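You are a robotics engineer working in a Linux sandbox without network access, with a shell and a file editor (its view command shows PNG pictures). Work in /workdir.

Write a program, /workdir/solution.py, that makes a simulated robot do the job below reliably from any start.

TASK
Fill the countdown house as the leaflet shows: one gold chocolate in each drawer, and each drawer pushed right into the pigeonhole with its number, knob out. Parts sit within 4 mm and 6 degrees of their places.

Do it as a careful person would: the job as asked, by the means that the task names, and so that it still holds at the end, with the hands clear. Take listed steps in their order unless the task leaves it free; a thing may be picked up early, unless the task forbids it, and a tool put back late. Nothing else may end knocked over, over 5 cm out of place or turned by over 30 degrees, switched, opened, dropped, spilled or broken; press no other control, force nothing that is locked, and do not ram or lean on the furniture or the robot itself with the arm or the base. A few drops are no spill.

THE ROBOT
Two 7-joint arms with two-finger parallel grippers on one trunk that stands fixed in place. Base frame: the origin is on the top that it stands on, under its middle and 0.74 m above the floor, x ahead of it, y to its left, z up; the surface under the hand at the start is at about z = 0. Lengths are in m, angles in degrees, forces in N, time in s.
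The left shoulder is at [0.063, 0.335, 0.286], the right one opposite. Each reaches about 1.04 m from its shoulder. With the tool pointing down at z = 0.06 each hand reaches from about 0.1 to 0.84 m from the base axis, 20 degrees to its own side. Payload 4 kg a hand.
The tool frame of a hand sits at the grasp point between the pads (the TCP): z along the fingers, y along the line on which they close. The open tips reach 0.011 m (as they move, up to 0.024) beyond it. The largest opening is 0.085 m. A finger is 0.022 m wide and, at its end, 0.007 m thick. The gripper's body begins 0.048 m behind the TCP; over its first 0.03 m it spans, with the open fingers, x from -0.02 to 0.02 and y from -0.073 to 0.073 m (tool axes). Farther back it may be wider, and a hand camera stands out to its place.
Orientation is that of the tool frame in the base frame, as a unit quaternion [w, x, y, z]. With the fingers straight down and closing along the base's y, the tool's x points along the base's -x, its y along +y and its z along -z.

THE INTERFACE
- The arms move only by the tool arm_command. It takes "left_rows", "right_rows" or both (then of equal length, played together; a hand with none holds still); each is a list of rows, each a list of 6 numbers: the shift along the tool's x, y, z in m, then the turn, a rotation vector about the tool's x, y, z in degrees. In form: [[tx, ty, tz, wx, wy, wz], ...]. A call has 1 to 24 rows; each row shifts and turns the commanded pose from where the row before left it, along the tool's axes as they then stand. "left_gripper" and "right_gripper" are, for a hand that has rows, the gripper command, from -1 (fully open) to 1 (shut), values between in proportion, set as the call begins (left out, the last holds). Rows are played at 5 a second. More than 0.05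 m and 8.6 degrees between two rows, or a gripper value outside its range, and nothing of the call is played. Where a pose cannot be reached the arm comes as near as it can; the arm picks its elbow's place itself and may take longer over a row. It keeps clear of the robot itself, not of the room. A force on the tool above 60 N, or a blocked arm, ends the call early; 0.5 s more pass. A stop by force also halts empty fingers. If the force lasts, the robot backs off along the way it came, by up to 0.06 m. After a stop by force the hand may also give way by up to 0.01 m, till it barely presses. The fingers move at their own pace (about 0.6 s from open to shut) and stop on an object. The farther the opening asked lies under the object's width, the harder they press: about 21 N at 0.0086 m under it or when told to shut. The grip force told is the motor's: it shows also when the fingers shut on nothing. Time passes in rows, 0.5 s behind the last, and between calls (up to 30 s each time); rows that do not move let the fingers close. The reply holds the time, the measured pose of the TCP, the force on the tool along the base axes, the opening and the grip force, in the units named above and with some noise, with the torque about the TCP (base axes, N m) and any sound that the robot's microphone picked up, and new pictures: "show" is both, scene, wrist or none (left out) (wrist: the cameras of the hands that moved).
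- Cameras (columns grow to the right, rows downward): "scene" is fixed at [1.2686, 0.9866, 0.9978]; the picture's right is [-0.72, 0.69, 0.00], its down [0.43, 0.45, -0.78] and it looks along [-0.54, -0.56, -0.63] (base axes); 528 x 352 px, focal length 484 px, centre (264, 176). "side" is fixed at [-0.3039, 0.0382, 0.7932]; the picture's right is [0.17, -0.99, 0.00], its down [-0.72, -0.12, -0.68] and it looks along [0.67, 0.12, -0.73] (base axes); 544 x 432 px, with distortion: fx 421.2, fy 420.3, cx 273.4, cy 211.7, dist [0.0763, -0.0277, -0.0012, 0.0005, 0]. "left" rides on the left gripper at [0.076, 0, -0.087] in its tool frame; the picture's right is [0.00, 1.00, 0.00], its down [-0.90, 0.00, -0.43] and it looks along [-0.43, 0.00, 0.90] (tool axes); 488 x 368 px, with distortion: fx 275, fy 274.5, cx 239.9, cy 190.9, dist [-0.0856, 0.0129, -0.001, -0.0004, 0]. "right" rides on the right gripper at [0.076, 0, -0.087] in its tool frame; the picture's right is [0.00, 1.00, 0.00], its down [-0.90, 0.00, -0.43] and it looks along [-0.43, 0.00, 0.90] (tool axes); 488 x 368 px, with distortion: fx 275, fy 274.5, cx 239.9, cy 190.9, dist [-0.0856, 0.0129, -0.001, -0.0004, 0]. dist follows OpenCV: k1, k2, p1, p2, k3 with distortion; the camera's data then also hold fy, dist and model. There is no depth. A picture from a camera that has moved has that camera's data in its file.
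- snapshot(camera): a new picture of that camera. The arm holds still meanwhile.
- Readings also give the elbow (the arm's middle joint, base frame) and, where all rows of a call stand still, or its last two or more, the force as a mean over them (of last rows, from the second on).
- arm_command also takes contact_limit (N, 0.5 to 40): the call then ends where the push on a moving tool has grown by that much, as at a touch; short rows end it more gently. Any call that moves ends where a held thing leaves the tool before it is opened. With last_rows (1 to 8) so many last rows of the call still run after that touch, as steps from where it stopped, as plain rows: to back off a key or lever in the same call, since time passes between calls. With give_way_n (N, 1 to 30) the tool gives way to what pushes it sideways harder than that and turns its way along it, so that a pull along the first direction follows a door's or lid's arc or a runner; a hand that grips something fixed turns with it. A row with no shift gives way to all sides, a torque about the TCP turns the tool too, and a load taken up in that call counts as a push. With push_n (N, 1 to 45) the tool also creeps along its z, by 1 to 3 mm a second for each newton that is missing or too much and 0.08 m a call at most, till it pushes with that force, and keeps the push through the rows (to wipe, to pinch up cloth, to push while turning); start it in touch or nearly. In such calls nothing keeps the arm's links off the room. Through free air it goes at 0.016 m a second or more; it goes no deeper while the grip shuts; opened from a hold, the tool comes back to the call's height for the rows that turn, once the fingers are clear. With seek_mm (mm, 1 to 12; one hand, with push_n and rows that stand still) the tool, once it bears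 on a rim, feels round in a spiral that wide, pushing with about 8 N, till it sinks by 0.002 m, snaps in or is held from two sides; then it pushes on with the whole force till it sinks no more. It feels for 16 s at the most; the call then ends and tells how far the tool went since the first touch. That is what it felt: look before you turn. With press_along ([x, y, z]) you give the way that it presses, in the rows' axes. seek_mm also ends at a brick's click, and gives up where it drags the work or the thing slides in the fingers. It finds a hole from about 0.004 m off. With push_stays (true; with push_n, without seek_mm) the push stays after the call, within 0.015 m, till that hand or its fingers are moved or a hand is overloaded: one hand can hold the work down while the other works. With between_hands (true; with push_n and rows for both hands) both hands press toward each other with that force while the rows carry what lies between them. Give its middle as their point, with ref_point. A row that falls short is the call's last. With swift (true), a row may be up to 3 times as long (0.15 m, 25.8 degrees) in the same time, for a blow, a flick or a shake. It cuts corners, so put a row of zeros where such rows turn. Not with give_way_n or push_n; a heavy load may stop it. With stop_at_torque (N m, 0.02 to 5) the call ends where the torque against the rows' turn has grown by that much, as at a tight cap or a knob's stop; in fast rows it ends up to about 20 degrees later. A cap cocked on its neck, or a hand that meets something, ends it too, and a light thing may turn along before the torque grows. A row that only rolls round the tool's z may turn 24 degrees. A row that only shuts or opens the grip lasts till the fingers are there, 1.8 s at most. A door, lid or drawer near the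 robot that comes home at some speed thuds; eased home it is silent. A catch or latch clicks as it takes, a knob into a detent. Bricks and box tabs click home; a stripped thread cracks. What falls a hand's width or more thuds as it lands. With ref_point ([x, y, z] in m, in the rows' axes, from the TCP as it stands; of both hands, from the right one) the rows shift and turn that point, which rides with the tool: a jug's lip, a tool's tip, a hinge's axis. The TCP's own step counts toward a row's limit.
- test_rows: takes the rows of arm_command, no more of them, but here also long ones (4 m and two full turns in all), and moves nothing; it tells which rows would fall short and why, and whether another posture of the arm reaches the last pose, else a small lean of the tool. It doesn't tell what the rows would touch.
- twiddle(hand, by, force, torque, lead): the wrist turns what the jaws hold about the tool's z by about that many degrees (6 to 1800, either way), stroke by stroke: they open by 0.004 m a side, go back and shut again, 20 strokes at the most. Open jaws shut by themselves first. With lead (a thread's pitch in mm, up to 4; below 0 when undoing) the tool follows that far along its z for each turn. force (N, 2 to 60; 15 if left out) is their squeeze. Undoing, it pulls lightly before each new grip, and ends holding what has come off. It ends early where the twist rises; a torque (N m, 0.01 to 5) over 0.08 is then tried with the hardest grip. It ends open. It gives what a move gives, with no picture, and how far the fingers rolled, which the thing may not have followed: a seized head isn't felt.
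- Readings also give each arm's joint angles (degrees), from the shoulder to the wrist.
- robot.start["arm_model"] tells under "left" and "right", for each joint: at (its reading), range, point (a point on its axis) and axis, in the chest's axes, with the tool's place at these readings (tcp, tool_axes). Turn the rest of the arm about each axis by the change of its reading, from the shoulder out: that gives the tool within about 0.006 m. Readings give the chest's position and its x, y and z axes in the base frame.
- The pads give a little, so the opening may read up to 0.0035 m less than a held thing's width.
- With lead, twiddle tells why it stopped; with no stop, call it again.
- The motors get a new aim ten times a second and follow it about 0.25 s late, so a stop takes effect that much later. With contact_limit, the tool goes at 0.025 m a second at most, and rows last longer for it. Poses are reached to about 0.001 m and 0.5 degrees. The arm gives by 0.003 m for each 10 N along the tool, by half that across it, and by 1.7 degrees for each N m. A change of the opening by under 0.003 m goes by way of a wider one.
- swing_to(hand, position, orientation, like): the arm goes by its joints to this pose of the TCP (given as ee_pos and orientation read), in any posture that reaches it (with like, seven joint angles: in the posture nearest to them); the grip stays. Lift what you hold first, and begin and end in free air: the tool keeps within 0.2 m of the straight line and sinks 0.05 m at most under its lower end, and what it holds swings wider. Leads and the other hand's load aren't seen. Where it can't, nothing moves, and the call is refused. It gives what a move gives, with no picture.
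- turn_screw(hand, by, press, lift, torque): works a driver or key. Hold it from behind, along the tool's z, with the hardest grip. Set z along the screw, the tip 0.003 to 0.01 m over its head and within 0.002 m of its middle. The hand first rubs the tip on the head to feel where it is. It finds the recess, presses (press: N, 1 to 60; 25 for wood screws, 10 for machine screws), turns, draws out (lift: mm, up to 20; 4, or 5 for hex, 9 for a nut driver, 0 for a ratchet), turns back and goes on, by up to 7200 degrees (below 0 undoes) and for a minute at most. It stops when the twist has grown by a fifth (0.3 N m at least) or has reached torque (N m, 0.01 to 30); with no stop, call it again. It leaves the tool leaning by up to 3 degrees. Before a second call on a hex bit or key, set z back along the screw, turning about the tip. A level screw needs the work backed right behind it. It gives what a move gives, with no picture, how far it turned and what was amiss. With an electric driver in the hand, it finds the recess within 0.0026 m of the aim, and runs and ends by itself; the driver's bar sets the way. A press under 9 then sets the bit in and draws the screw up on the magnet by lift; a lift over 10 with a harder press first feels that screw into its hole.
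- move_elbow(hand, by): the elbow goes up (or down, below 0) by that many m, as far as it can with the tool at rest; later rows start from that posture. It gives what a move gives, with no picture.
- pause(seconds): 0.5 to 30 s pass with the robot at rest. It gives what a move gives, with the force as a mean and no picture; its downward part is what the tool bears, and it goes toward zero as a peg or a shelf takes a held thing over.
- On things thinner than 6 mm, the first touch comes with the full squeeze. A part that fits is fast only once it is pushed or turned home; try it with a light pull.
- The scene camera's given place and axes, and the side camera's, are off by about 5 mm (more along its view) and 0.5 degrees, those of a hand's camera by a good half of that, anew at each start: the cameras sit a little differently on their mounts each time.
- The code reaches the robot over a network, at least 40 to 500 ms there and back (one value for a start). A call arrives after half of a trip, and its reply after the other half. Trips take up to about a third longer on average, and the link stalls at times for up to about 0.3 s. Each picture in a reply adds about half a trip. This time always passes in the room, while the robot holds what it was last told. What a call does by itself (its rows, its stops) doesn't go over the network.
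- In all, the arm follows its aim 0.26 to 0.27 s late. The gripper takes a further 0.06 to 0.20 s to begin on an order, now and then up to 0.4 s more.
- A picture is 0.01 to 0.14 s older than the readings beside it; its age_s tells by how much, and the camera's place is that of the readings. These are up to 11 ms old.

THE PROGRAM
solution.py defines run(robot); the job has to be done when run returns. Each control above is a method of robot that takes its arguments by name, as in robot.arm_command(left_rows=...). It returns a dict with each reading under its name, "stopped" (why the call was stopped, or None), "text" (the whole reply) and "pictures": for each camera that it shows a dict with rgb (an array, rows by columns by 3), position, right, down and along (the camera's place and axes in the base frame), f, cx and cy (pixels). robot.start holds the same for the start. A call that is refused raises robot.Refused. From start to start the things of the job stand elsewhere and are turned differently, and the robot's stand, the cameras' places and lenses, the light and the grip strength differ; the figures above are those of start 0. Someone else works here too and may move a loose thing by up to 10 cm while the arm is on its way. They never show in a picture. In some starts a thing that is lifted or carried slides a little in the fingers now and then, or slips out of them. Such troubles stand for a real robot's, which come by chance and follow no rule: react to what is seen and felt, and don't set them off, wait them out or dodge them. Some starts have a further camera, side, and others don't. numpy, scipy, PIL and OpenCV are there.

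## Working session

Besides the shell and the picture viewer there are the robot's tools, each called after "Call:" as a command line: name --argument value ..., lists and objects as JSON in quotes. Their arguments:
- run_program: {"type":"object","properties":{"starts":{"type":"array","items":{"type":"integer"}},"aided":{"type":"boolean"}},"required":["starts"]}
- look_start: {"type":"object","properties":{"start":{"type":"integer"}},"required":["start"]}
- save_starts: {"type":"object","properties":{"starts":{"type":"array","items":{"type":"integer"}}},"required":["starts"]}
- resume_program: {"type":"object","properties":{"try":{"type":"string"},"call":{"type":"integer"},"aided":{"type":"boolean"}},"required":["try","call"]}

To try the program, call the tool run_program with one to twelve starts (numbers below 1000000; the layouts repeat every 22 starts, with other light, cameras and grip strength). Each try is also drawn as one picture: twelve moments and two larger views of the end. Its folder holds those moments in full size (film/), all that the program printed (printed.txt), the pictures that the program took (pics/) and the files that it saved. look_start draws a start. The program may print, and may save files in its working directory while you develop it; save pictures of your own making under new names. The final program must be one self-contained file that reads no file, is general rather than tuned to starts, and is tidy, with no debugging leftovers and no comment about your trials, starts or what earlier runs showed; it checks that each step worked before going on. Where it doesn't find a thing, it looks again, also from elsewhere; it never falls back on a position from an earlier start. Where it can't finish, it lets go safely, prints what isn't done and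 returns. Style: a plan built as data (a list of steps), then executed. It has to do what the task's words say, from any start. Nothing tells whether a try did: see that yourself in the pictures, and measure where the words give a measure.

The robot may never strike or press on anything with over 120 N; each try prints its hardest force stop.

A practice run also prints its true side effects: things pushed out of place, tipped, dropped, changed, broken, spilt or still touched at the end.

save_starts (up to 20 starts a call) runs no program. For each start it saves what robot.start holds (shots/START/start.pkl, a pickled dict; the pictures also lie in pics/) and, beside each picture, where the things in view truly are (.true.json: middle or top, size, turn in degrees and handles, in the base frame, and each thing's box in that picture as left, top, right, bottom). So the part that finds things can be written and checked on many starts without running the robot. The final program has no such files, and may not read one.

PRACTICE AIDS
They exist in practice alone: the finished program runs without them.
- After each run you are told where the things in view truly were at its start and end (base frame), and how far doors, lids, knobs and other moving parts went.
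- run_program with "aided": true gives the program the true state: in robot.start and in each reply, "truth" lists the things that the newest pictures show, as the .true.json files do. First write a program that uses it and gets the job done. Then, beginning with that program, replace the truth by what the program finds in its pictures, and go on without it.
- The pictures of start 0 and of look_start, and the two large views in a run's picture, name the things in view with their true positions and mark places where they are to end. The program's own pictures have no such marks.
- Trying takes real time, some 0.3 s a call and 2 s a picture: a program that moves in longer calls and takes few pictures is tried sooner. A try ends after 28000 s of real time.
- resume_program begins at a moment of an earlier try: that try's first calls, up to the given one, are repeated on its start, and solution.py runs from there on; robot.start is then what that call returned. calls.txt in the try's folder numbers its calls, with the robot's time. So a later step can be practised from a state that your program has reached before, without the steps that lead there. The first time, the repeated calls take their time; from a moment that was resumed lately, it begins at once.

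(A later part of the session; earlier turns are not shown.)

```bash
cd /workdir; cat src/p3_vision.py
```

```text
# ---------------------------------------------------------------- pictures

def camera_pose(picture):
    pose = shift(*picture["position"])
    axes = np.array([picture["right"], picture["down"], picture["along"]], float).T
    pose[:3, :3] = Rotation.from_matrix(axes).as_matrix()
    return pose


class View:
    """A picture and its camera. `mount` corrects the camera's given place."""

    def __init__(self, picture, mount=np.eye(4), opening=None):
        self.given = camera_pose(picture)
        self.pose = self.given @ mount
        self.doubt = 0.008 if opening is None else 0.0      # a fixed camera is placed roughly
        self.focal = np.array([picture["f"], picture.get("fy", picture["f"])], float)
        self.centre = np.array([picture["cx"], picture["cy"]], float)
        self.lens = np.array(picture.get("dist", np.zeros(5)), float)
        self.image = cv2.GaussianBlur(np.asarray(picture["rgb"], np.float32), (0, 0), 0.6)
        self.hsv = cv2.cvtColor(self.image / 255, cv2.COLOR_RGB2HSV)
        table = self.image[self.matching("table")]
        if len(table) > 5000:
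            tint = np.median(table, axis=0)
            self.hsv = cv2.cvtColor(self.image * (TABLE_TINT * tint[1] / tint / 255), cv2.COLOR_RGB2HSV)
        self.cache = {}
        clear = np.zeros(self.image.shape[:2], np.uint8)
        clear[3:-3, 3:-3] = 1
        for corners in fingers(opening).corners() if opening is not None else ():
            pixels = self.pixels(apply(inverse(CAMERA @ mount), corners))
            outline = cv2.convexHull(pixels.round().astype(np.int32))
            cv2.fillConvexPoly(clear, outline, 0)
            cv2.polylines(clear, [outline], True, 0, 9)
        self.clear = clear.astype(np.float32)

    @property
    def eye(self):
        return self.pose[:3, 3]

    def pixels(self, points):
        """Project points given in the camera's axes."""
        flat = np.clip(points[..., :2] / np.maximum(points[..., 2:], 1e-3), -1.4, 1.4)
        x, y = flat[..., 0], flat[..., 1]
        k1, k2, p1, p2, k3 = self.lens
        r2 = x * x + y * y
        gain = 1 + r2 * (k1 + r2 * (k2 + r2 * k3))
        bent = np.stack([x * gain + 2 * p1 * x * y + p2 * (r2 + 2 * x * x),
                         y * gain + p1 * (r2 + 2 * y * y) + 2 * p2 * x * y], axis=-1)
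        return bent * self.focal + self.centre

    def project(self, points):
        return self.pixels(apply(inverse(self.pose), points))

    def at_height(self, pixels, height):
        """Where the rays through these pixels meet a level plane."""
        pixels = (np.reshape(pixels, (-1, 1, 2)) - self.centre) / self.focal
        flat = cv2.undistortPoints(pixels, np.eye(3), self.lens)[:, 0]
        rays = np.c_[flat, np.ones(len(flat))] @ self.pose[:3, :3].T
        return self.eye + rays * ((height - self.eye[2]) / np.minimum(rays[:, 2:], -1e-3))

    def scale(self, point):
        """Pixels per metre at a point."""
        return self.focal[0] / max(apply(inverse(self.pose), point)[2], 0.02)

    @staticmethod
    def read(image, pixels):
        columns = np.clip(np.rint(pixels[..., 0]), 0, image.shape[1] - 1).astype(int)
        rows = np.clip(np.rint(pixels[..., 1]), 0, image.shape[0] - 1).astype(int)
        return image[rows, columns]

    def shows(self, points, hiders=NOTHING):
        """Which of the points lie in the picture, clear of the fingers and of these blocks."""
        return (self.read(self.clear, self.project(points)) > 0) & ~hiders.hide(points, self.eye)

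    def matching(self, name):
        low, high, least, most, light = PAINT[name]
        hue, saturation, value = np.moveaxis(self.hsv, -1, 0)
        return (((hue - low) % 360 <= high - low) & (value >= light)
                & (saturation >= least) & (saturation <= most))

    def paint(self, name):
        if name not in self.cache:
            allowed = self.clear - self.paint("table") if name == "white" else self.clear
            self.cache[name] = allowed * self.matching(name)
        return self.cache[name]

    def blobs(self, name, height, least, most):
        """Middles of the patches of a paint with an area in this range, largest first."""
        mask = cv2.morphologyEx(self.paint(name), cv2.MORPH_CLOSE, np.ones((3, 3)))
        found = []
        for outline in cv2.findContours(mask.astype(np.uint8), cv2.RETR_EXTERNAL,
                                        cv2.CHAIN_APPROX_SIMPLE)[0]:
            moments = cv2.moments(cv2.convexHull(outline))
            if moments["m00"] < 12:
                continue
            middle = self.at_height(np.array([moments["m10"], moments["m01"]]) / moments["m00"],
                                    height)[0]
            area = cv2.contourArea(outline) / self.scale(middle) ** 2
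            if least <= area <= most and np.linalg.norm(middle[:2]) < 1.15:
                found.append((area, middle))
        return [middle for _, middle in sorted(found, key=lambda blob: -blob[0])]

    def edge_maps(self, blur):
        """How strong an edge is at each pixel, for eight directions of its normal."""
        level = max(0, int(round(2 * np.log2(max(blur, 0.7) / 0.7))))
        if level not in self.cache:
            sigma = 0.7 * 2 ** (level / 2)
            smooth = cv2.GaussianBlur(np.sqrt(self.image + 10), (0, 0), sigma)
            gx, gy = (cv2.Sobel(smooth, cv2.CV_32F, *way) * np.float32((sigma + 0.5) / 8)
                      for way in ((1, 0), (0, 1)))
            xx, xy, yy = (np.einsum("ijk,ijk->ij", a, b) for a, b in ((gx, gx), (gx, gy), (gy, gy)))
            across = [np.sqrt(np.abs(xx * np.cos(a) ** 2 + xy * np.sin(2 * a) + yy * np.sin(a) ** 2),
                              dtype=np.float32) for a in np.arange(8) * np.pi / 8]
            maps = np.maximum(np.array(across) - np.roll(across, 4, axis=0), 0)
            self.cache[level] = maps / (maps + 0.8) * self.clear
        return self.cache[level]

    def edge_strengths(self, pixels, normals, blur):
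        maps = self.edge_maps(blur)
        way = np.rint(np.arctan2(normals[:, 1], normals[:, 0]) / np.pi * 8).astype(int) % 8
        pixels = np.clip(np.rint(pixels), 0, (maps.shape[2] - 1, maps.shape[1] - 1)).astype(int)
        return maps[way, pixels[..., 1], pixels[..., 0]]

    def normals(self, points, ways):
        pixels = self.project(points)
        along = unit(self.project(points + ways * MM) - pixels)
        return pixels, along[:, ::-1] * (1, -1)

    def nearest_edges(self, pixels, normals, reach):
        """The offset along each normal to a strong edge close by, and that edge's strength."""
        offsets = np.arange(-reach - 1, reach + 1.01, 0.25)
        profile = 0
        for aside in (-1.5, 0, 1.5):
            line = (pixels + normals[:, ::-1] * (aside, -aside))[:, None]
            line = (line + normals[:, None] * offsets[:, None]).astype(np.float32)
            profile = profile + cv2.remap(self.image, line[..., 0], line[..., 1], cv2.INTER_CUBIC,
                                          borderMode=cv2.BORDER_REPLICATE) / 3
        slope = np.linalg.norm(profile[:, 4:] - profile[:, :-4], axis=-1)
        before, here, after, offsets = slope[:, :-2], slope[:, 1:-1], slope[:, 2:], offsets[3:-3]
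        merit = ((here >= before) & (here > after)) * here * np.exp(-(offsets / reach) ** 2)
        best = np.arange(len(merit)), merit.argmax(axis=1)
        bend = np.minimum(before[best] - 2 * here[best] + after[best], -1e-6)
        found = offsets[best[1]] + 0.125 * np.clip((before[best] - after[best]) / bend, -1, 1)
        return found, here[best] * (merit[best] > 0)


# ---------------------------------------------------------------- fitting shapes to pictures

LEVEL = (20, 20, 0, 0, 0, 20)       # how freely a pose may change, in mm and degrees
FREE = (20, 20, 20, 20, 20, 20)
FAINT = 4.0                         # the weakest edge that counts, in grey levels per pixel


class Sighting:
    """A shape's edge points at a pose, paired with the edges that a picture shows there."""

    def __init__(self, view, shape, pose, reach, hiders=NOTHING):
        points, ways = shape.edges(apply(inverse(pose), view.eye))
        seen = view.shows(apply(pose, points), hiders)
        self.view, self.points, self.share = view, points[seen], seen.mean()
        self.pixels = self.normals = np.zeros((0, 2))
        self.offsets = self.weights = np.zeros(0)
        if seen.any():
            self.pixels, self.normals = view.normals(apply(pose, self.points),
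                                                     ways[seen] @ pose[:3, :3].T)
            self.offsets, strength = view.nearest_edges(self.pixels, self.normals, reach)
            self.weights = (strength > FAINT) * np.minimum(strength / 20, 1)

    def misfit(self, pose, camera):
        pixels = self.view.pixels(apply(inverse(camera) @ pose, self.points))
        return (((pixels - self.pixels) * self.normals).sum(axis=1) - self.offsets) * self.weights

    def support(self):
        """The share of the edge points in sight that have an edge right at them."""
        return ((np.abs(self.offsets) < 1.0) & (self.weights > 0)).sum() / max(len(self.points), 8)


def solve(misfit, values, freedom):
    """Robust least squares; `freedom` tells how far from zero each value is likely to be."""
    values, freedom = np.array(values, float), np.array(freedom, float)
    free = np.flatnonzero(freedom)
    errors = misfit(values)
    slopes = np.array([(misfit(values + step) - errors) / 0.01
                       for step in np.eye(len(values))[free] * 0.01]).T
    prior, change = 1 / freedom[free] ** 2, np.zeros(len(free))
    for width in (3.0, 1.5, 0.8, 0.5, 0.5):
        weighted = slopes.T / (1 + ((errors + slopes @ change) / width) ** 2)
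        change = -np.linalg.solve(weighted @ slopes + np.diag(prior),
                                  weighted @ errors + prior * values[free])
    values[free] += change
    return values


def refine(view, shape, pose, hiders=NOTHING, freedom=LEVEL, pivot=None, reaches=(3, 2, 1.5, 1.5)):
    """Move a pose, in the axes of `pivot`, till the shape's edges lie on those of the picture."""
    pivot = shift(*pose[:3, 3]) if pivot is None else pivot

    def moved(six):
        return pivot @ nudge(six) @ inverse(pivot) @ pose

    six = np.zeros(6)
    for reach in reaches:
        sighting = Sighting(view, shape, moved(six), reach, hiders)
        if len(sighting.points) < 8:
            break
        six = solve(lambda values: sighting.misfit(moved(values), view.pose), six, freedom)
    return moved(six)


def paint_counts(view, shape, pose, moves, hiders=NOTHING):
    """For each paint of a shape and each move of it, how many points have it and how many show."""
    counts = []
    for name, points in shape.paints(apply(inverse(pose), view.eye)):
        points = apply(pose, points)
        pixels = view.project(points[~hiders.hide(points, view.eye)] + moves[:, None])
        counts.append([view.read(image, pixels).sum(axis=1) for image in (view.paint(name), view.clear)])
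    return np.swapaxes(counts, 0, 1)


def paint_merit(hits, seen):
    shares = (hits + 1) / (seen + 2.5)
    return 0.7 * shares[0] + 0.3 * shares[1:].sum(axis=0)


def best_move(view, shape, pose, step, count, hiders=NOTHING, plane=np.eye(4)):
    """Slide a pose over a grid in the x and y of `plane`; the best score and the pose that has it."""
    moves = grid(*[np.arange(-count, count + 1) * step / MM] * 2, (0,)) @ plane[:3, :3].T
    points, ways = shape.edges(apply(inverse(pose), view.eye))
    thin = max(1, len(points) // 70)
    points, ways = apply(pose, points[::thin]), ways[::thin] @ pose[:3, :3].T
    strengths = view.edge_strengths(view.project(points + moves[:, None]), view.normals(points, ways)[1],
                                    0.45 * step * view.scale(pose[:3, 3]))
    scores = (2 * strengths.mean(axis=1)
              + 1.4 * paint_merit(*paint_counts(view, shape, pose, moves, hiders)))
    return scores.max(), shift(*moves[scores.argmax()]) @ pose


class Find:
    """A pose of a shape, and how well a picture bears it out."""

    def __init__(self, view, shape, pose, hiders=NOTHING):
        sighting = Sighting(view, shape, pose, 1.5, hiders)
        self.pose, self.share, self.support = pose, sighting.share, sighting.support()
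        hits, seen = paint_counts(view, shape, pose, np.zeros((1, 3)), hiders)[..., 0]
        self.paint = hits.sum() / max(seen.sum(), 4)
        self.merit = self.support + paint_merit(hits, seen)

    def holds(self, support=0.65, share=0.6):
        return self.support >= support and self.share >= share and self.paint >= 0.55


def search(view, shape, poses, middle, step, count, spin, hiders=NOTHING, keep=4):
    """The best find near any of these poses, which lie `spin` degrees apart."""
    rough = sorted((best_move(view, shape, pose, step, count, hiders) for pose in poses),
                   key=lambda tried: -tried[0])
    kept = []
    for _, pose in rough:
        if len(kept) < keep and all(apart(pose, other)[1] > 2.5 * spin for other in kept):
            kept.append(pose)
    finds = []
    for pose in kept:
        for part in (0.4, 0.16):
            pose = max((best_move(view, shape, spun(pose, middle, k * part * spin), part * step, 2,
                                  hiders) for k in (-1, 0, 1)), key=lambda tried: tried[0])[1]
        finds.append(Find(view, shape, refine(view, shape, pose, hiders), hiders))
    return max(finds, key=lambda find: find.merit)


def all_round(place, middle, spin, rest=np.eye(4), span=360):
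    """Poses that put the point `middle` of a thing resting so over a place, at every yaw."""
    x, y, _ = apply(rest, middle)
    return [on_table(*place[:2], yaw) @ shift(-x, -y) @ rest for yaw in np.arange(0, span, spin)]


def best_of(finds, *limits):
    finds = [find for find in finds if find.holds(*limits)]
    return max(finds, key=lambda find: find.merit) if finds else None


# The height and area of a large thing's red patch, and the point of the thing below it.
LANDMARKS = {"house": (0.17, 0.0035, 0.05, (0, -0.018, 0)),
             "leaflet": (0.03, 0.0008, 0.008, (0.145, 0.018, 0))}


def find_landmark(view, name, hiders=NOTHING):
    height, least, most, middle = LANDMARKS[name]
    finds = [search(view, SHAPES[name], all_round(place, middle, 6), middle, 0.011, 6, 6, hiders)
             for place in view.blobs("red", height, least, most)[:4]]
    return best_of(finds, 0.5, 0.45)


def resting(rotation):
    """The pose of a drawer that is turned so and touches the table."""
    return raised(rotation, -SHAPES["red"].blocks.at(rotation).corners()[..., 2].min())


UPRIGHT = [np.eye(4)]
TIPPED = [resting(rotation) for rotation in (turn(y=90), turn(y=-90), turn(x=-90), turn(x=184),
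                                             turn(x=131))]


def find_drawer(view, colour, rests=UPRIGHT, hiders=NOTHING):
    finds = []
    for place in view.blobs(colour, 0.024, 0.0005, 0.008)[:3]:
        if hiders.hide(place, view.eye)[0]:
            continue
        for rest in rests:
            finds.append(search(view, SHAPES[colour], all_round(place, DRAWER_MIDDLE, 10, rest),
                                DRAWER_MIDDLE, 0.004, 3, 10, hiders))
    return best_of(finds)


def find_again(view, name, pose, hiders=NOTHING, turns=(0,)):
    """The best find close to where a thing was last seen."""
    middle = apply(inverse(pose), apply(pose, SHAPES[name].blocks.poses[:, :3, 3]).mean(axis=0))
    step, spin = (0.004, 8) if name in COLOURS else (0.008, 3)
    poses = [spun(pose, middle, angle + k * spin) for angle in turns for k in (-1, 0, 1)]
    return search(view, SHAPES[name], poses, middle, step, 4, spin, hiders, len(turns))


def find_held(view, shape, pose, tool):
    """A thing in the fingers, which may have slid and turned between the pads."""
    pads = tool @ shift(z=0.015) @ turn(x=90)
    freedom = (4, 4, 2, 0, 0, 0) if shape is CHOCOLATE else (4, 4, 2, 2, 2, 6)
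    find = Find(view, shape, refine(view, shape, pose, NOTHING, freedom, pads))
    if find.support > 0.88:
        return find
    rough = [best_move(view, shape, pads @ turn(z=angle) @ inverse(pads) @ pose, 0.002, 6,
                       plane=pads) for angle in ((0,) if shape is CHOCOLATE else range(-30, 31, 3))]
    finds = [Find(view, shape, refine(view, shape, pose, NOTHING, freedom, pads))
             for _, pose in sorted(rough, key=lambda tried: -tried[0])[:4]]
    return max([find] + finds, key=lambda find: find.merit)


def find_chocolate(view, pose, hiders=NOTHING):
    pose = best_move(view, CHOCOLATE, pose, 0.0015, 4, hiders)[1]
    pose = refine(view, CHOCOLATE, pose, hiders, (20, 20, 0, 0, 0, 0))
    return Find(view, CHOCOLATE, pose, hiders)


class Contents:
    """What a picture shows in a drawer: a chocolate glints, and its outline tells its place."""

    def __init__(self, view, drawer, hiders=NOTHING):
        window = view.clear.copy()
        for height in (35, 41):
            mouth = view.project(grid((-20.5, 20.5), (4.5, 52.5), (height,), drawer))[[0, 1, 3, 2]]
            window *= cv2.fillConvexPoly(np.zeros_like(window), mouth.round().astype(np.int32), 1)

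        def shown(points):
            return view.read(window, view.project(points)) * ~hiders.hide(points, view.eye).reshape(
                points.shape[:-1])

        middle = drawer @ CHOCOLATE_PLACE
        moves = grid(np.arange(-10, 10.1), np.arange(-13, 13.1), (0,)) @ drawer[:3, :3].T
        domes = apply(middle, UP * 0.018) + moves
        self.share = shown(domes).mean()
        shade = np.log(view.image[..., 1] + 25)
        size = 2 * int(0.006 * view.scale(drawer[:3, 3])) + 1
        glints = cv2.morphologyEx(shade, cv2.MORPH_TOPHAT, np.ones((size, size))) * window
        self.glint = glints.max()
        spot = view.at_height(cv2.minMaxLoc(glints)[3], domes[0, 2])
        moves = moves[np.argsort(np.linalg.norm(domes - spot, axis=1))[:200]]
        points, ways = CHOCOLATE.edges(apply(inverse(middle), view.eye))
        points = apply(middle, points)
        normals = view.normals(points, ways @ drawer[:3, :3].T)[1]
        seen = shown(points + moves[:, None])
        strengths = view.edge_strengths(view.project(points + moves[:, None]), normals, 0.7)
        scores = (strengths * seen).sum(axis=1) / (seen.sum(axis=1) + 4)
        self.outline = scores.max()
        self.pose = inverse(drawer) @ shift(*moves[scores >= 0.95 * scores.max()].mean(axis=0)) @ middle
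        self.full = self.share > 0.6 and self.glint > 0.7 and self.outline > 0.26
        self.empty = self.share > 0.9 and self.glint < 0.5


def find_chocolates(view, hiders=NOTHING):
    """Poses of the loose chocolates in sight, on the tray or on the table."""
    poses = []
    for place in view.blobs("gold", 0.014, 0.00025, 0.0008):
        around = view.project(grid((-20, 0, 20), (-20, 0, 20), (0,)) + place * (1, 1, 0))
        white, table = (view.read(view.paint(name), around).sum() for name in ("white", "table"))
        if white + table >= 3 and not hiders.hide(place, view.eye)[0]:
            find = find_chocolate(view, shift(*place[:2], TRAY_FLOOR * (white >= table)), hiders)
            if find.holds(0.65, 0.7):
                poses.append(find.pose)
    return poses


def find_protrusion(view, colour, house, hiders=NOTHING):
    """By how many millimetres a drawer stands out of its pigeonhole; None if it isn't seen there."""
    hole, hiders = house @ pigeonhole(colour), hiders + SHAPES["house"].blocks.at(house)
    finds = {out: Find(view, SHAPES[colour], in_hole(hole, out), hiders) for out in range(-1, 42)}
    out = max(finds, key=lambda out: finds[out].merit)
    return out if finds[out].holds(0.6, 0.1) else None


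def calibrate(seen):
    """A hand camera's place on its mount, from (view, name, pose, hiders) of things on the table."""
    start = {name: pose for _, name, pose, _ in seen}
    views = list(dict.fromkeys(view for view, *_ in seen))
    freedom = (4, 4, 4, 0.4, 0.4, 0.4) + (1, 1, 1, 0.1, 0.1, 0.1) * len(views) + LEVEL * len(start)
    values = np.zeros(len(freedom))

    def placed(values):
        mount, *moves = map(nudge, values.reshape(-1, 6))
        return ({view: view.given @ mount @ move for view, move in zip(views, moves)},
                {name: start[name] @ move for name, move in zip(start, moves[len(views):])})

    def misfit(values):
        cameras, poses = placed(values)
        return np.concatenate([sighting.misfit(poses[name], cameras[sighting.view])
                               for name, sighting in sightings])

    for _ in range(3):
        sightings = [(name, Sighting(view, SHAPES[name], pose, 1.5, hiders))
                     for view, name, pose, hiders in seen]
        values = solve(misfit, solve(misfit, values, freedom), freedom)
        cameras, poses = placed(values)
        for view in views:
            view.pose = cameras[view]
        seen = [(view, name, poses[name], hiders) for view, name, _, hiders in seen]
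    return nudge(values[:6])
```

```bash
cd /workdir; cat src/p4_world.py src/p5_arms.py src/p6_station.py
```

```text
# ---------------------------------------------------------------- what is known of the table

TABLE = boxes(((-2000, 2000), (-2000, 2000), (-500, 0)))
CELL, CELLS, CORNER = 0.01, (130, 170), np.array([-0.2, -0.85])


def shape_of(name):
    return SHAPES[name.split()[0]]


def upright(pose):
    return pose[2, 2] > 0.98


class World:
    """Where the things were last seen, and which parts of the table are bare."""

    def __init__(self):
        self.poses = {}             # of the things that stand on the table
        self.blur = {}              # how far off each of these poses may be
        self.filled = {}            # the chocolate's pose in each filled drawer
        self.housed = {}            # how many millimetres each drawer in the house stands out
        self.numbers = itertools.count()
        self.bare = np.zeros(CELLS, bool)

    def chocolates(self):
        return [name for name in self.poses if name.startswith("chocolate")]

    def forget(self, name):
        self.poses.pop(name, None)

    @contextmanager
    def supposing(self, name, pose):
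        poses = self.poses
        self.poses = {**poses, name: pose}
        yield
        self.poses = poses

    def hole(self, colour):
        return self.poses["house"] @ pigeonhole(colour)

    def solids(self, *spared):
        poses = dict(self.poses)
        if "house" in poses:
            poses.update({colour: in_hole(self.hole(colour), out) for colour, out in self.housed.items()})
        return sum((shape_of(name).blocks.at(pose) for name, pose in poses.items()
                    if name not in spared), NOTHING)

    def is_bare(self, points):
        cells = np.rint((points[:, :2] - CORNER) / CELL).astype(int)
        return self.bare[tuple(np.clip(cells, 0, np.subtract(CELLS, 1)).T)].all()

    def blur_of(self, view, pose):
        return max(view.doubt, 1 / view.scale(pose[:3, 3]))

    def note(self, name, pose, blur):
        """Take a pose unless a sharper picture has shown the thing at that same place."""
        if name in self.poses and blur > 1.5 * self.blur[name]:
            if apart(pose, self.poses[name])[0] < 3 * blur + 3 * MM:
                return
        self.poses[name], self.blur[name] = pose, blur

    def observe(self, view, hiders=NOTHING, held=None):
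        for name in ("house", "leaflet") + COLOURS:
            if name not in self.housed and name != held:
                self.follow(view, name, hiders + self.solids(name))
        for colour in COLOURS:
            if colour in self.poses and upright(self.poses[colour]):
                self.follow_contents(view, colour, hiders + self.solids(colour))
        self.follow_chocolates(view, hiders + self.solids(*self.chocolates()))
        cells = np.argwhere(np.ones(CELLS))
        points = np.c_[cells * CELL + CORNER, np.zeros(len(cells))]
        seen = np.flatnonzero(view.shows(points))
        seen = seen[~(hiders + self.solids()).grown(0.004 + view.doubt).hide(points[seen], view.eye)]
        if not view.doubt:
            self.bare.flat[seen] = view.read(view.paint("table"), view.project(points[seen]))

    def follow(self, view, name, hiders):
        """Bring a thing's pose up to date, or forget it where its place is seen to be empty."""
        known, share = self.poses.get(name), 0
        if known is not None:
            share = Sighting(view, SHAPES[name], known, 1.5, hiders).share
        if share >= 0.6:
            blur = self.blur_of(view, known)
            turns = (0,)
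            if blur < 0.8 * self.blur[name] and self.blur[name] > (1 if name in COLOURS else 4) * MM:
                turns = (0, 90, 180, 270) if name in COLOURS else (0, 180)
            find = find_again(view, name, known, hiders, turns)
            if find.holds(0.55, 0.55):
                return self.note(name, find.pose, blur)
        if name in COLOURS:
            find = find_drawer(view, name, UPRIGHT, hiders)
        else:
            find = find_landmark(view, name, hiders) if known is None or share > 0.8 else None
        if find and (known is None or share > 0.8 or find.support > 0.75):
            self.note(name, find.pose, self.blur_of(view, find.pose))
        elif share > 0.8 and not view.doubt:
            self.forget(name)

    def follow_contents(self, view, colour, hiders):
        pose = self.poses[colour]
        if self.blur_of(view, pose) < 1.3 * MM and Find(view, SHAPES[colour], pose, hiders).holds():
            contents = Contents(view, pose, hiders)
            if contents.full and (contents.share > 0.95 or colour not in self.filled):
                self.filled[colour] = contents.pose
            elif contents.empty:
                self.filled.pop(colour, None)

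    def follow_chocolates(self, view, hiders):
        unseen = self.chocolates()
        for pose in find_chocolates(view, hiders):
            same = [name for name in unseen if apart(pose, self.poses[name])[0] < 0.026]
            name = same[0] if same else f"chocolate {next(self.numbers)}"
            unseen = [other for other in unseen if other != name]
            self.note(name, pose, self.blur_of(view, pose))
        for name in unseen if not view.doubt else ():
            find = Find(view, CHOCOLATE, self.poses[name], hiders)
            if find.share > 0.9 and find.paint < 0.4:
                self.forget(name)


# ---------------------------------------------------------------- the arms

SAFE_HEIGHT = 0.34          # of the tool point, for a swing above all things
JOINT_MARGINS = 9, 5        # what is kept clear of the joints' limits, as a rule and at need
WRIST = 0.31                # from the wrist's middle to the tool point
MAST = rod((0, 0, 0), (-0.16, 0, 1.0), 0.03) + boxes(((-60, 70), (-75, 75), (0, 130)))


class Setback(Exception):
    """A step did not work out; it is tried anew after another look."""


def pointing(azimuth, tilt=0.0):
    """The tool with its camera toward an azimuth and its fingers tilted that way from down."""
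    return turn(z=azimuth) @ turn(x=180) @ turn(y=tilt)


def looking(target, azimuth, tilt, distance):
    """The tool pose that has a target in the middle of the picture's part above the fingers."""
    spot = apply(CAMERA, unit(np.array([0, -0.25, 1])) * distance)
    return shift(*target) @ pointing(azimuth, tilt) @ shift(*-spot)


@dataclass
class Leg:
    """A stretch of the tool's way, and what the hand and its load must keep clear of on it."""

    poses: list
    opening: float
    obstacles: Blocks
    margin: float = 2 * MM
    load: Blocks = NOTHING

    def gap(self):
        steps = self.poses[:1] + between(self.poses, 0.015)
        hand = fingers(self.opening) + HAND_BODY.grown(5 * MM)
        return min(hand.at(steps).gap(self.obstacles + TABLE),
                   self.load.at(steps).gap(self.obstacles)) - self.margin


class Arm:
    """The model of an arm, to try out moves before they are made."""

    def __init__(self, start, side):
        model = start["arm_model"][side]
        chest = shift(*start["chest position"])
        chest[:3, :3] = np.transpose(start["chest axes"])
        self.zero, self.range = np.array(model["at"]), np.array(model["range"])
        self.points = apply(chest, model["point"])
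        self.axes = unit(np.array(model["axis"]) @ chest[:3, :3].T)
        self.tool = chest @ shift(*model["tcp"])
        self.tool[:3, :3] = chest[:3, :3] @ Rotation.from_matrix(
            np.transpose(model["tool_axes"])).as_matrix()
        self.twists = np.zeros((7, 4, 4))
        self.twists[:, :3, :3] = np.cross(np.eye(3), self.axes[:, None])
        self.twists[:, :3, 3] = np.cross(self.points, self.axes)
        self.shoulder, elbow, wrist = self.points[[1, 3, 5]]
        upper, fore = unit(elbow - self.shoulder), unit(wrist - elbow)
        self.rods = {2: rod(self.shoulder + 0.16 * upper, elbow + 0.05 * upper, 0.05),
                     4: rod(elbow, wrist + 0.04 * fore, 0.045),
                     5: rod(wrist, apply(self.tool, (0, 0, -0.17)), 0.042)}
        self.column = rod(self.points[0] * (1, 1, 0), self.points[0] * (1, 1, 0) + 0.33 * UP, 0.052)
        self.span = np.linalg.norm(np.diff(self.points[[1, 3, 5]], axis=0), axis=1)
        self.margin = JOINT_MARGINS[0]
        self.park = shift(self.shoulder[0] + 0.34, self.shoulder[1], 0.45) @ pointing(0)
        self.parked = next(self.postures(self.park))

    def frames(self, posture):
        """How each link has moved from where the model shows it."""
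        angles = np.radians(posture - self.zero)[:, None, None]
        turns = (np.eye(4) + self.twists * np.sin(angles)
                 + self.twists @ self.twists * (1 - np.cos(angles)))
        return np.array(list(itertools.accumulate(turns, np.matmul)))

    def links(self, postures):
        frames = np.array([self.frames(posture) for posture in postures])
        return sum((link.at(frames[:, joint]) for joint, link in self.rods.items()), NOTHING)

    def body(self, posture):
        hand = (HAND_BODY + fingers(0.085)).at(self.frames(posture)[6] @ self.tool)
        return self.links([posture]) + hand

    def reach(self, pose, posture, swivel=None):
        """The posture for a pose that is nearest to the given one; `swivel` sets the elbow aside."""
        aside = unit(np.cross(UP, apply(pose, (0, 0, -WRIST)) - self.shoulder))
        for _ in range(40):
            frames = self.frames(posture)
            tool = frames[6] @ self.tool
            axes = (frames[:, :3, :3] @ self.axes[..., None])[..., 0]
            points = (frames[:, :3, :3] @ self.points[..., None])[..., 0] + frames[:, :3, 3]
            twist = cv2.Rodrigues(pose[:3, :3] @ tool[:3, :3].T)[0][:, 0]
            error = np.r_[pose[:3, 3] - tool[:3, 3], 0.3 * twist]
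            slopes = np.c_[np.cross(axes, tool[:3, 3] - points), 0.3 * axes].T
            if swivel is not None:
                error = np.r_[error, swivel - (points[3] - self.shoulder) @ aside]
                lever = np.cross(axes, points[3] - points) @ aside
                slopes = np.vstack([slopes, lever * (np.arange(7) < 3)])
            if np.linalg.norm(error) < 0.5 * MM:
                return posture
            change = np.degrees(slopes.T @ np.linalg.solve(
                slopes @ slopes.T + 3e-4 * np.eye(len(error)), error))
            posture = posture + change * min(1, 25 / np.abs(change).max())
        return None

    def allows(self, posture):
        return posture is not None and ((self.range[:, 0] + self.margin < posture).all()
                                        and (posture < self.range[:, 1] - self.margin).all())

    def postures(self, pose):
        """Postures with the elbow up that reach a pose, the plainest first."""
        wrist = apply(pose, (0, 0, -WRIST)) - self.shoulder
        bend = (wrist @ wrist - self.span @ self.span) / (2 * self.span.prod())
        if not np.cos(np.radians(self.range[3, 1] - self.margin)) < bend < 1:
            return
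        ahead = np.cross(self.axes[1], UP)
        azimuth = np.degrees(np.arctan2(wrist[1], wrist[0]) - np.arctan2(ahead[1], ahead[0]))
        seed = np.array([wrap(self.zero[0] + azimuth * self.axes[0, 2]), 25, 0, 80, 0, 70, 0])
        for flip in (False, True):
            for swivel in (0, 0.07, -0.07, 0.14, -0.14, 0.21, -0.21):
                posture = self.reach(pose, seed, swivel)
                if posture is not None and flip:
                    other = posture * (1, 1, 1, 1, 1, -1, 1) + (0, 0, 0, 0, 180, 0, 180)
                    posture = self.reach(pose, other, swivel)
                if posture is not None and self.allows(wrap(posture)):
                    yield wrap(posture)

    def follow(self, poses, posture, obstacles):
        """Whether the arm gets through these poses, within its joints' ranges and clear of things."""
        path = [posture]
        for pose in between(poses):
            path.append(self.reach(pose, path[-1]))
            if not self.allows(path[-1]) or np.abs(path[-1] - path[-2]).max() > 25:
                return False
        upper = self.rods[2].at([inverse(frames[6] @ self.tool) @ frames[2]
                                 for frames in map(self.frames, path)])
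        return min(self.links(path).gap(obstacles + TABLE), upper.gap(HAND_BODY)) > 0.008

    def aloft(self, pose):
        """The pose set upright, raised above all things and at a distance that suits the arm."""
        tilt = np.degrees(np.arccos(np.clip(-pose[2, 2], -1, 1)))
        top = turn(*unit(np.cross(UP, pose[:3, 2])) * tilt) @ pose
        outward = (apply(pose, (0, 0, -WRIST)) - self.shoulder) * (1, 1, 0)
        top[:3, 3] = self.shoulder + unit(outward) * np.clip(np.linalg.norm(outward), 0.27, 0.55)
        top[2, 3] = SAFE_HEIGHT
        return top


class Hand:
    """Commands and readings of one hand. `reading` is shared with the other hand."""

    def __init__(self, robot, reading, side):
        self.robot, self.reading, self.side = robot, reading, side
        self.arm = Arm(robot.start, side)
        self.mount = None           # of its camera, once that is calibrated
        self.carry = None           # what it is carrying
        self.trail = []             # the poses it has gone through with that

    @property
    def pose(self):
        w, x, y, z = self.reading[f"{self.side}_orientation"]
        pose = shift(*self.reading[f"{self.side}_ee_pos"])
        pose[:3, :3] = Rotation.from_quat([x, y, z, w]).as_matrix()
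        return pose

    @property
    def posture(self):
        return np.array(self.reading[f"{self.side}_joint angles"], float)

    @property
    def opening(self):
        return self.reading[f"{self.side}_opening"]

    def holds(self, grip):
        return (-0.004 < self.opening - grip.width < 0.003
                and self.reading[f"{self.side}_grip_force"] > 2)

    def call(self, control, **arguments):
        try:
            self.reading.update(control(**arguments))
        except self.robot.Refused as refusal:
            raise Setback(f"a move was refused: {refusal}") from None
        return self.reading.get("stopped")

    def play(self, rows, opening=None, touch=None):
        arguments = {f"{self.side}_rows": rows}
        if opening is not None:
            arguments[f"{self.side}_gripper"] = float(np.clip(1 - opening / 0.0425, -1, 1))
        if touch is not None:
            arguments["contact_limit"] = touch
        return self.call(self.robot.arm_command, **arguments)

    def grip(self, opening):
        self.play([[0.0] * 6] * 2, opening)

    def glide(self, poses, stride=0.04, opening=None, touch=None):
        """Go through poses on straight lines; tells why the move stopped early, if it did."""
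        steps = [self.pose] + between([self.pose] + poses, stride)
        rows = [np.r_[(inverse(a) @ b)[:3, 3], turn_between(a, b)].tolist()
                for a, b in zip(steps, steps[1:])]
        for first in range(0, len(rows), 24):
            if stopped := self.play(rows[first:first + 24], opening, touch):
                self.trail += steps[:np.argmin([apart(step, self.pose)[0] for step in steps])]
                return stopped
        self.trail += steps
        return None

    def move(self, *poses, **manner):
        self.arrived(poses[-1], self.glide(list(poses), **manner))

    def swing(self, pose, posture):
        x, y, z, w = Rotation.from_matrix(pose[:3, :3]).as_quat().tolist()
        self.arrived(pose, self.call(self.robot.swing_to, hand=self.side, orientation=[w, x, y, z],
                                     position=pose[:3, 3].tolist(), like=posture.tolist()))

    def arrived(self, pose, stopped):
        distance, angle = apart(self.pose, pose)
        if stopped or distance > 6 * MM or angle > 3:
            raise Setback(stopped or f"the {self.side} hand fell short of its aim")

    def view(self):
        self.call(self.robot.snapshot, camera=self.side)
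        return View(self.reading["pictures"][self.side],
                    np.eye(4) if self.mount is None else self.mount, self.opening)


# ---------------------------------------------------------------- the robot at its table

class Station:
    """The two hands and what they know: looking around, and getting to places safely."""

    def __init__(self, robot):
        self.robot, self.world = robot, World()
        reading = dict(robot.start)
        self.hands = [Hand(robot, reading, side) for side in HANDS]
        self.busy = None            # the hand that moved last

    def other(self, hand):
        return self.hands[hand is self.hands[0]]

    def fixtures(self, hand):
        """What a hand must avoid besides the things: the robot itself and the room behind them."""
        idle = self.other(hand).arm
        blocks = MAST + hand.arm.column + idle.column + idle.body(idle.parked)
        facing = [pose[:3, 1] for name, pose in self.world.poses.items()
                  if name in ("house", "leaflet")]
        if facing:
            back = unit(np.sum(facing, axis=0))
            limit = max(arm.shoulder @ back for arm in (hand.arm, idle)) + 0.16
            frame = shift(*back * limit) @ turn(z=np.degrees(np.arctan2(back[1], back[0])))
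            blocks += boxes(((0, 500), (-1500, 1500), (0, 1500)), frame=frame)
        return blocks

    def room(self, hand, *spared):
        return self.world.solids(*spared) + self.fixtures(hand)

    def posture_through(self, hand, legs, room):
        """A posture at the first pose of these legs from which the arm gets through all of them."""
        poses = [pose for leg in legs for pose in leg.poses]
        return next((posture for posture in hand.arm.postures(poses[0])
                     if hand.arm.follow(poses, posture, room)), None)

    def robot_blocks(self, *spared):
        return sum((hand.arm.column + (NOTHING if hand in spared else hand.arm.body(hand.posture))
                    for hand in self.hands), MAST)

    def rise(self, hand):
        """Draw a hand out from among the things, by the way that has the most room."""
        pose = hand.pose
        if pose[2, 3] < SAFE_HEIGHT - 0.01:
            room = self.room(hand)
            ways = [[clear, hand.arm.aloft(clear)] for clear in (
                pose, pose @ shift(z=-0.04), raised(pose, 0.05), raised(pose, 0.15))]
            hand.move(*max(ways, key=lambda way: round(Leg(
                between([pose] + way, 0.015)[1:] or way, hand.opening, room).gap(), 2)))

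    def park(self, hand):
        if apart(hand.pose, hand.arm.park)[0] > 0.01:
            self.rise(hand)
            hand.swing(hand.arm.park, hand.arm.parked)

    def swing(self, hand, pose, posture):
        self.park(self.other(hand))
        self.rise(hand)
        self.busy = hand
        hand.swing(pose, posture)

    def look(self, hand, held=None, load=NOTHING):
        view = hand.view()
        view.hiders = self.robot_blocks(hand) + load
        self.world.observe(view, view.hiders, held)
        return view

    def visit(self, hand, poses):
        """Take a picture from the first of these poses that the hand can get to."""
        room = self.room(hand)
        for pose in poses:
            top = hand.arm.aloft(pose) if pose[2, 3] < SAFE_HEIGHT else pose
            leg = Leg([top, pose], hand.opening, room, 0.025)
            posture = self.posture_through(hand, [leg], room) if leg.gap() >= 0 else None
            if posture is not None:
                self.swing(hand, top, posture)
                if top is not pose:
                    hand.move(pose)
                return self.look(hand)
        return None

    def look_at(self, target, distance=0.45, aside=0):
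        """Look down on a place with the nearer hand."""
        for hand in sorted(self.hands, key=lambda hand: np.linalg.norm(hand.arm.shoulder - target)):
            x, y, _ = target - hand.arm.shoulder
            ahead = np.degrees(np.arctan2(y, x)) + aside
            view = self.visit(hand, (looking(target, ahead + angle, tilt, distance)
                                     for angle in (0, 40, -40) for tilt in (12, 25, 0, -15, 38)))
            if view:
                return view
        return None

    def calibrate(self, hand):
        """Find where a hand's camera sits, from pictures of the same things from all round."""
        house, seen = self.world.poses["house"], []
        target = apply(house, (0, -0.1, 0.05))
        outward = (target - hand.arm.shoulder) * (1, 1, 0)
        target = target - unit(outward) * max(np.linalg.norm(outward) - 0.46, 0)
        for azimuth in yaw_of(house) + np.array([90, 0, 270, 180]):
            view = self.visit(hand, (looking(target, azimuth + angle, tilt, 0.36)
                                     for angle in (0, 25, -25, 45) for tilt in (15, 30, 0)))
            for name, pose in self.world.poses.items() if view else ():
                hiders = view.hiders + self.world.solids(name)
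                if name in COLOURS + ("house",) and Find(view, SHAPES[name], pose, hiders).share > 0.5:
                    find = find_again(view, name, pose, hiders)
                    if find.holds(0.65, 0.5):
                        seen.append((view, name, find.pose, hiders))
        if len({id(view) for view, *_ in seen}) < 2:
            raise Setback(f"too little was seen to calibrate the {hand.side} camera")
        hand.mount = calibrate(seen)
```

```bash
cd /workdir; cat src/p7_plans.py
```

```text
# ---------------------------------------------------------------- carrying things

@dataclass
class Grip:
    """A hold on a thing: the tool's pose in the thing's frame, and the opening there."""

    tool: np.ndarray
    width: float
    play: float             # how much wider the fingers come
    squeeze: float          # how much narrower they are told to shut
    slack: float            # how much wider they draw back
    cost: float = 0.0

    @classmethod
    def at(cls, tips, attitude, width, *rest):
        return cls(shift(*tips) @ attitude @ shift(z=-fingertip(width)), width, *rest)

    def approach(self, pose):
        """The tool's poses on its way to a thing: to look, close by, and round it."""
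        grasp = pose @ self.tool
        hover = grasp @ shift(z=-0.062)
        return [raised(hover, max(0, 0.092 - hover[2, 3])), grasp @ shift(z=-0.028), grasp]


@dataclass
class Carry:
    """How a hand takes a thing to a goal. `ending` leads from a pose for a look to that goal."""

    hand: Hand
    name: str
    grip: Grip
    ending: list
    height: float = 0.0
    detour: tuple = (0, 0, 0)
    posture: np.ndarray = None
    start: np.ndarray = None

    def way(self, start):
        lifted, lead = raised(start, self.height), self.ending[0]
        over = raised(lead, max(0, self.height - lead[2, 3]))
        return [lifted, shift(*self.detour) @ blend(lifted, over, 0.5), over, lead]


# Heights of a carry, and detours away from the house's front.
CARRY_WAYS = [(0.02, 0), (0.02, 0.08), (0.056, 0), (0.056, 0.08), (0.056, -0.06), (0.056, 0.16),
              (0.1, 0), (0.1, 0.16), (0.16, 0), (0.28, 0)]
# Holds on the knob for sliding a drawer in: the camera's side, the tilt, and how many millimetres
# the drawer still stands out where the hand would meet the house.
SLIDES = [(90, 55, 0), (90, 47, 0), (90, 41, 12), (90, 35, 20)]
STRAINED_SLIDES = [(270, -25, 10), (270, -20, 20), (270, -17, 26)]


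def knob_grip(azimuth, tilt):
    slant = np.radians(abs(tilt))
    tips = np.array([0, -1 - 11 * np.cos(slant), 5 + 11 * np.sin(slant)]) * MM
    return Grip.at(tips, pointing(azimuth, tilt), KNOB_WIDTH, 0.02, 0.014, 0.008)


def knob_push(azimuth, tilt):
    """Shut fingers with their leading edge on the end of the knob."""
    slant = np.radians(abs(tilt))
    tips = np.array([0, -18 - 11 * np.cos(slant), 15 - 11 * np.sin(slant)]) * MM
    return Grip.at(tips, pointing(azimuth, tilt), 0.0, 0.0, 0.0, 0.0)


def drawer_grips():
    """Holds from above: across the drawer, along it, or on one of its walls."""
    holds = [((0, y, 20), 90, DRAWER_WIDTH, abs(y - 28) / 10) for y in (28, 18, 39)]
    holds += [((0, 28.5, 26), 0, DRAWER_LENGTH, 1.5), ((0, 55.5, 25), 0, 0.003, 5)]
    holds += [((x, 28.5, 25), 90, 0.003, 4) for x in (-23.5, 23.5)]
    for (tips, azimuth, width, cost), flip, tilt in itertools.product(
            holds, (0, 180), (0, 18, -18, 33, -33)):
        yield Grip.at(np.multiply(tips, MM), pointing(azimuth + flip, tilt), width, 0.011, 0.009,
                      0.008, cost + abs(tilt) / 15)


def chocolate_grip(azimuth, tilt):
    """A light hold: a firm one would crack the chocolate."""
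    tips = (0, 0, (3 + 11 * np.sin(np.radians(abs(tilt)))) * MM)
    return Grip.at(tips, pointing(azimuth, tilt), 0.0227, 0.017, 0.0032, 0.0)


class Planner(Station):
    """Chooses hands, holds and ways, by trying them out on the models."""

    strained = False

    def planned(self, plan, trouble):
        """What `plan` gives with the plain holds and ample joint margins, or else with any."""
        for self.strained, margin in zip((False, True), JOINT_MARGINS):
            for hand in self.hands:
                hand.arm.margin = margin
            if (result := plan()) is not None:
                return result
        raise Setback(trouble)

    @staticmethod
    def serves(hand, pose, grip, room):
        """Whether a hand can hold a thing at this pose at all."""
        return (Leg([pose @ grip.tool], grip.width, room, 0.5 * MM).gap() >= 0
                and next(hand.arm.postures(pose @ grip.tool), None) is not None)

    def rehearse(self, carry, start=None):
        """The carry with a way and a posture that do for all of it, or None."""
        hand, grip, blocks = carry.hand, carry.grip, shape_of(carry.name).blocks
        start = self.world.poses[carry.name] if start is None else start
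        room, load = self.room(hand, carry.name), blocks.at(inverse(grip.tool))
        if not all(self.serves(hand, pose, grip, room) for pose in (start, carry.ending[-1])):
            return None
        approach, retreat = grip.approach(start), grip.approach(carry.ending[-1])[::-1]
        taking = [Leg([hand.arm.aloft(approach[0]), approach[0]], grip.width + grip.play, room, 0.008),
                  Leg(approach, grip.width + grip.play, room)]
        leaving = [Leg([pose @ grip.tool for pose in carry.ending], grip.width, room, 0),
                   Leg(retreat + [hand.arm.aloft(retreat[-1])], grip.width + grip.slack, room, 0)]
        if any(leg.gap() < 0 for leg in taking[::-1] + leaving):
            return None
        for height, detour in CARRY_WAYS:
            carry = replace(carry, height=height, detour=-detour * self.world.poses["house"][:3, 1])
            way = [pose @ grip.tool for pose in carry.way(start)]
            moving = [Leg([approach[-1], way[0]], grip.width, room, -0.5 * MM, load),
                      Leg(way, grip.width, room, 0.007, load)]
            if all(leg.gap() >= 0 for leg in moving):
                carry.posture = self.posture_through(hand, taking + moving + leaving, room)
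                return None if carry.posture is None else carry
        return None

    def first(self, carries, start=None):
        """The first of these carries that works near the table, or else the first that works."""
        high = None
        for carry in filter(None, (self.rehearse(carry, start) for carry in carries)):
            if carry.height <= 0.1:
                return carry
            high = high or carry
        return high

    def hands_for(self, pose):
        return sorted(self.hands, key=lambda hand: np.linalg.norm(hand.arm.shoulder - pose[:3, 3]))

    def slides(self, colour):
        hole = self.world.hole(colour)
        return [Carry(hand, colour, knob_grip(azimuth, tilt),
                      [in_hole(hole, 68, 3.5), in_hole(hole, out, 1.5)])
                for azimuth, tilt, out in SLIDES + self.strained * STRAINED_SLIDES
                for hand in self.hands_for(hole)]

    def plan_push(self, colour):
        """A hand, its hold and way for pushing a drawer, and its posture if it has to swing there."""
        hole, out = self.world.hole(colour), self.world.housed[colour]
        places = [in_hole(hole, out + 25, 25), in_hole(hole, out + 10), hole]
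        grips = [knob_push(azimuth, tilt) for azimuth, tilt, _ in SLIDES + STRAINED_SLIDES]
        for hand in sorted(self.hands, key=lambda hand: hand is not self.busy):
            room = self.room(hand, colour)
            for grip in sorted(grips, key=lambda grip: apart(hole @ grip.tool, hand.pose)[1]):
                way = [place @ grip.tool for place in places]
                if (apart(hand.pose, way[0])[0] < 0.1 and Leg([hand.pose] + way, 0, room, -MM).gap() >= 0
                        and hand.arm.follow([hand.pose] + way, hand.posture, room)):
                    return hand, grip, way, None
                leg = Leg([hand.arm.aloft(way[0])] + way, 0, room, -MM)
                if leg.gap() >= 0 and (posture := self.posture_through(hand, [leg], room)) is not None:
                    return hand, grip, way, posture
        return None

    @staticmethod
    def release(drawer, grip):
        """The way that takes a held chocolate as deep into a drawer as the fingers can open."""
        place = shift(*(drawer @ CHOCOLATE_PLACE)[:3, 3])
        walls = SHAPES["red"].blocks.at(drawer)
        height = next(height for height in np.arange(0.012, 0.06, MM) if fingers(grip.width).at(
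            raised(place, height) @ grip.tool).gap(walls) > 0.8 * MM)
        back = -unit((place @ grip.tool)[:3, 0] * (1, 1, 0)) * 0.055
        above = raised(place, 0.05)
        return [shift(*back) @ above, above, raised(place, height)]

    def plan_fill(self, colour, drawer):
        world, ways = self.world, []
        with world.supposing(colour, drawer):
            for hand, tilt, side in itertools.product(self.hands, (0, 14, -14, 26, -26), (0, 180)):
                grip = chocolate_grip(yaw_of(drawer) + side, tilt)
                ending = self.release(drawer, grip)
                if self.serves(hand, ending[-1], grip, self.room(hand)):
                    ways.append((hand, tilt, yaw_of(drawer) + side, ending))

            def cost(choice):
                name, spin, (hand, tilt, _, _) = choice
                return (abs(tilt) / 4 + abs(spin) / 40 + 8 * apart(world.poses[name], drawer)[0]
                        + 2 * (hand is not self.busy))

            choices = itertools.product(world.chocolates(), (0, 40, -40, 80, -80, 120, -120), ways)
            return self.first(Carry(hand, name, chocolate_grip(azimuth - spin, tilt),
                                    [pose @ turn(z=spin) for pose in ending])
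                              for name, spin, (hand, tilt, azimuth, ending) in sorted(choices, key=cost))

    def effort(self, colour, pose, slides):
        """How far and high things must be carried to fill a drawer that stands so and slide it in."""
        slide = upright(pose) and self.first(slides, pose)
        fill = slide and (slide if colour in self.world.filled else self.plan_fill(colour, pose))
        if not fill:
            return np.inf
        return apart(pose, self.world.hole(colour))[0] + 3 * (slide.height + fill.height)

    def spots(self, colour):
        """Bare places in front of the house, the handiest for a drawer first."""
        house, hole = self.world.poses["house"], pigeonhole(colour)
        spots = itertools.product(np.arange(-0.3, 0.31, 0.03), np.arange(-0.17, -0.38, -0.02),
                                  (0, 35, -35, 70, -70))
        others = self.world.solids(colour)
        for spot in sorted(spots, key=lambda spot: np.hypot(spot[0] - hole[0, 3], spot[1] + 0.2)
                           + abs(spot[2]) * MM):
            pose = house @ on_table(*spot)
            if (self.world.is_bare(grid(range(-35, 36, 10), range(-35, 76, 10), (0,), pose))
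                    and SHAPES[colour].blocks.at(pose).gap(others) > 0.025):
                yield pose

    def plan_staging(self, colour, fetched):
        """A carry that takes a drawer to where the rest takes less effort; False if it may stay."""
        start = self.world.poses[colour]
        slides = [carry for carry in self.slides(colour) if all(
            self.serves(carry.hand, pose, carry.grip, self.room(carry.hand, colour))
            for pose in carry.ending)]
        effort = self.effort(colour, start, slides)
        if effort < (0.9 if fetched else 0.42):
            return False
        hole = self.world.hole(colour)
        goals = (pose for pose in self.spots(colour) if apart(pose, hole)[0] < effort - 0.27
                 and self.effort(colour, pose, slides) < effort - 0.15)
        goal = None
        for goal in itertools.islice(goals, 4):
            if carry := self.plan_fetch(colour, goal):
                return carry
        if effort < np.inf:
            return False
        return None if goal is None else self.plan_hop(colour, goal)

    def plan_hop(self, colour, goal):
        """A carry that takes a drawer part of the way to a goal, for a new hold there."""
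        start = self.world.poses[colour]
        nearer = [pose for pose in self.spots(colour) if apart(pose, goal)[0] < apart(start, goal)[0] - 0.1]
        nearer.sort(key=lambda pose: np.dot(apart(pose, start), (1, 0.002)))
        return next(filter(None, (self.plan_fetch(colour, pose) for pose in nearer[:24:3])), None)

    def plan_fetch(self, colour, goal):
        start, others = self.world.poses[colour], self.world.solids(colour)

        def cost(grip):
            gap = Leg(grip.approach(start)[1:], grip.width + grip.play, others).gap()
            return grip.cost + max(0, 0.005 - gap) / MM

        def ending(grip):
            above = raised(goal, 0.03)
            back = -unit((goal @ grip.tool)[:3, 0] * (1, 1, 0)) * 0.05
            return [shift(*back) @ raised(goal, 0.056), above, goal]

        return self.first(Carry(hand, colour, grip, ending(grip))
                          for grip in sorted(drawer_grips(), key=cost)
                          for hand in self.hands_for(start))
```

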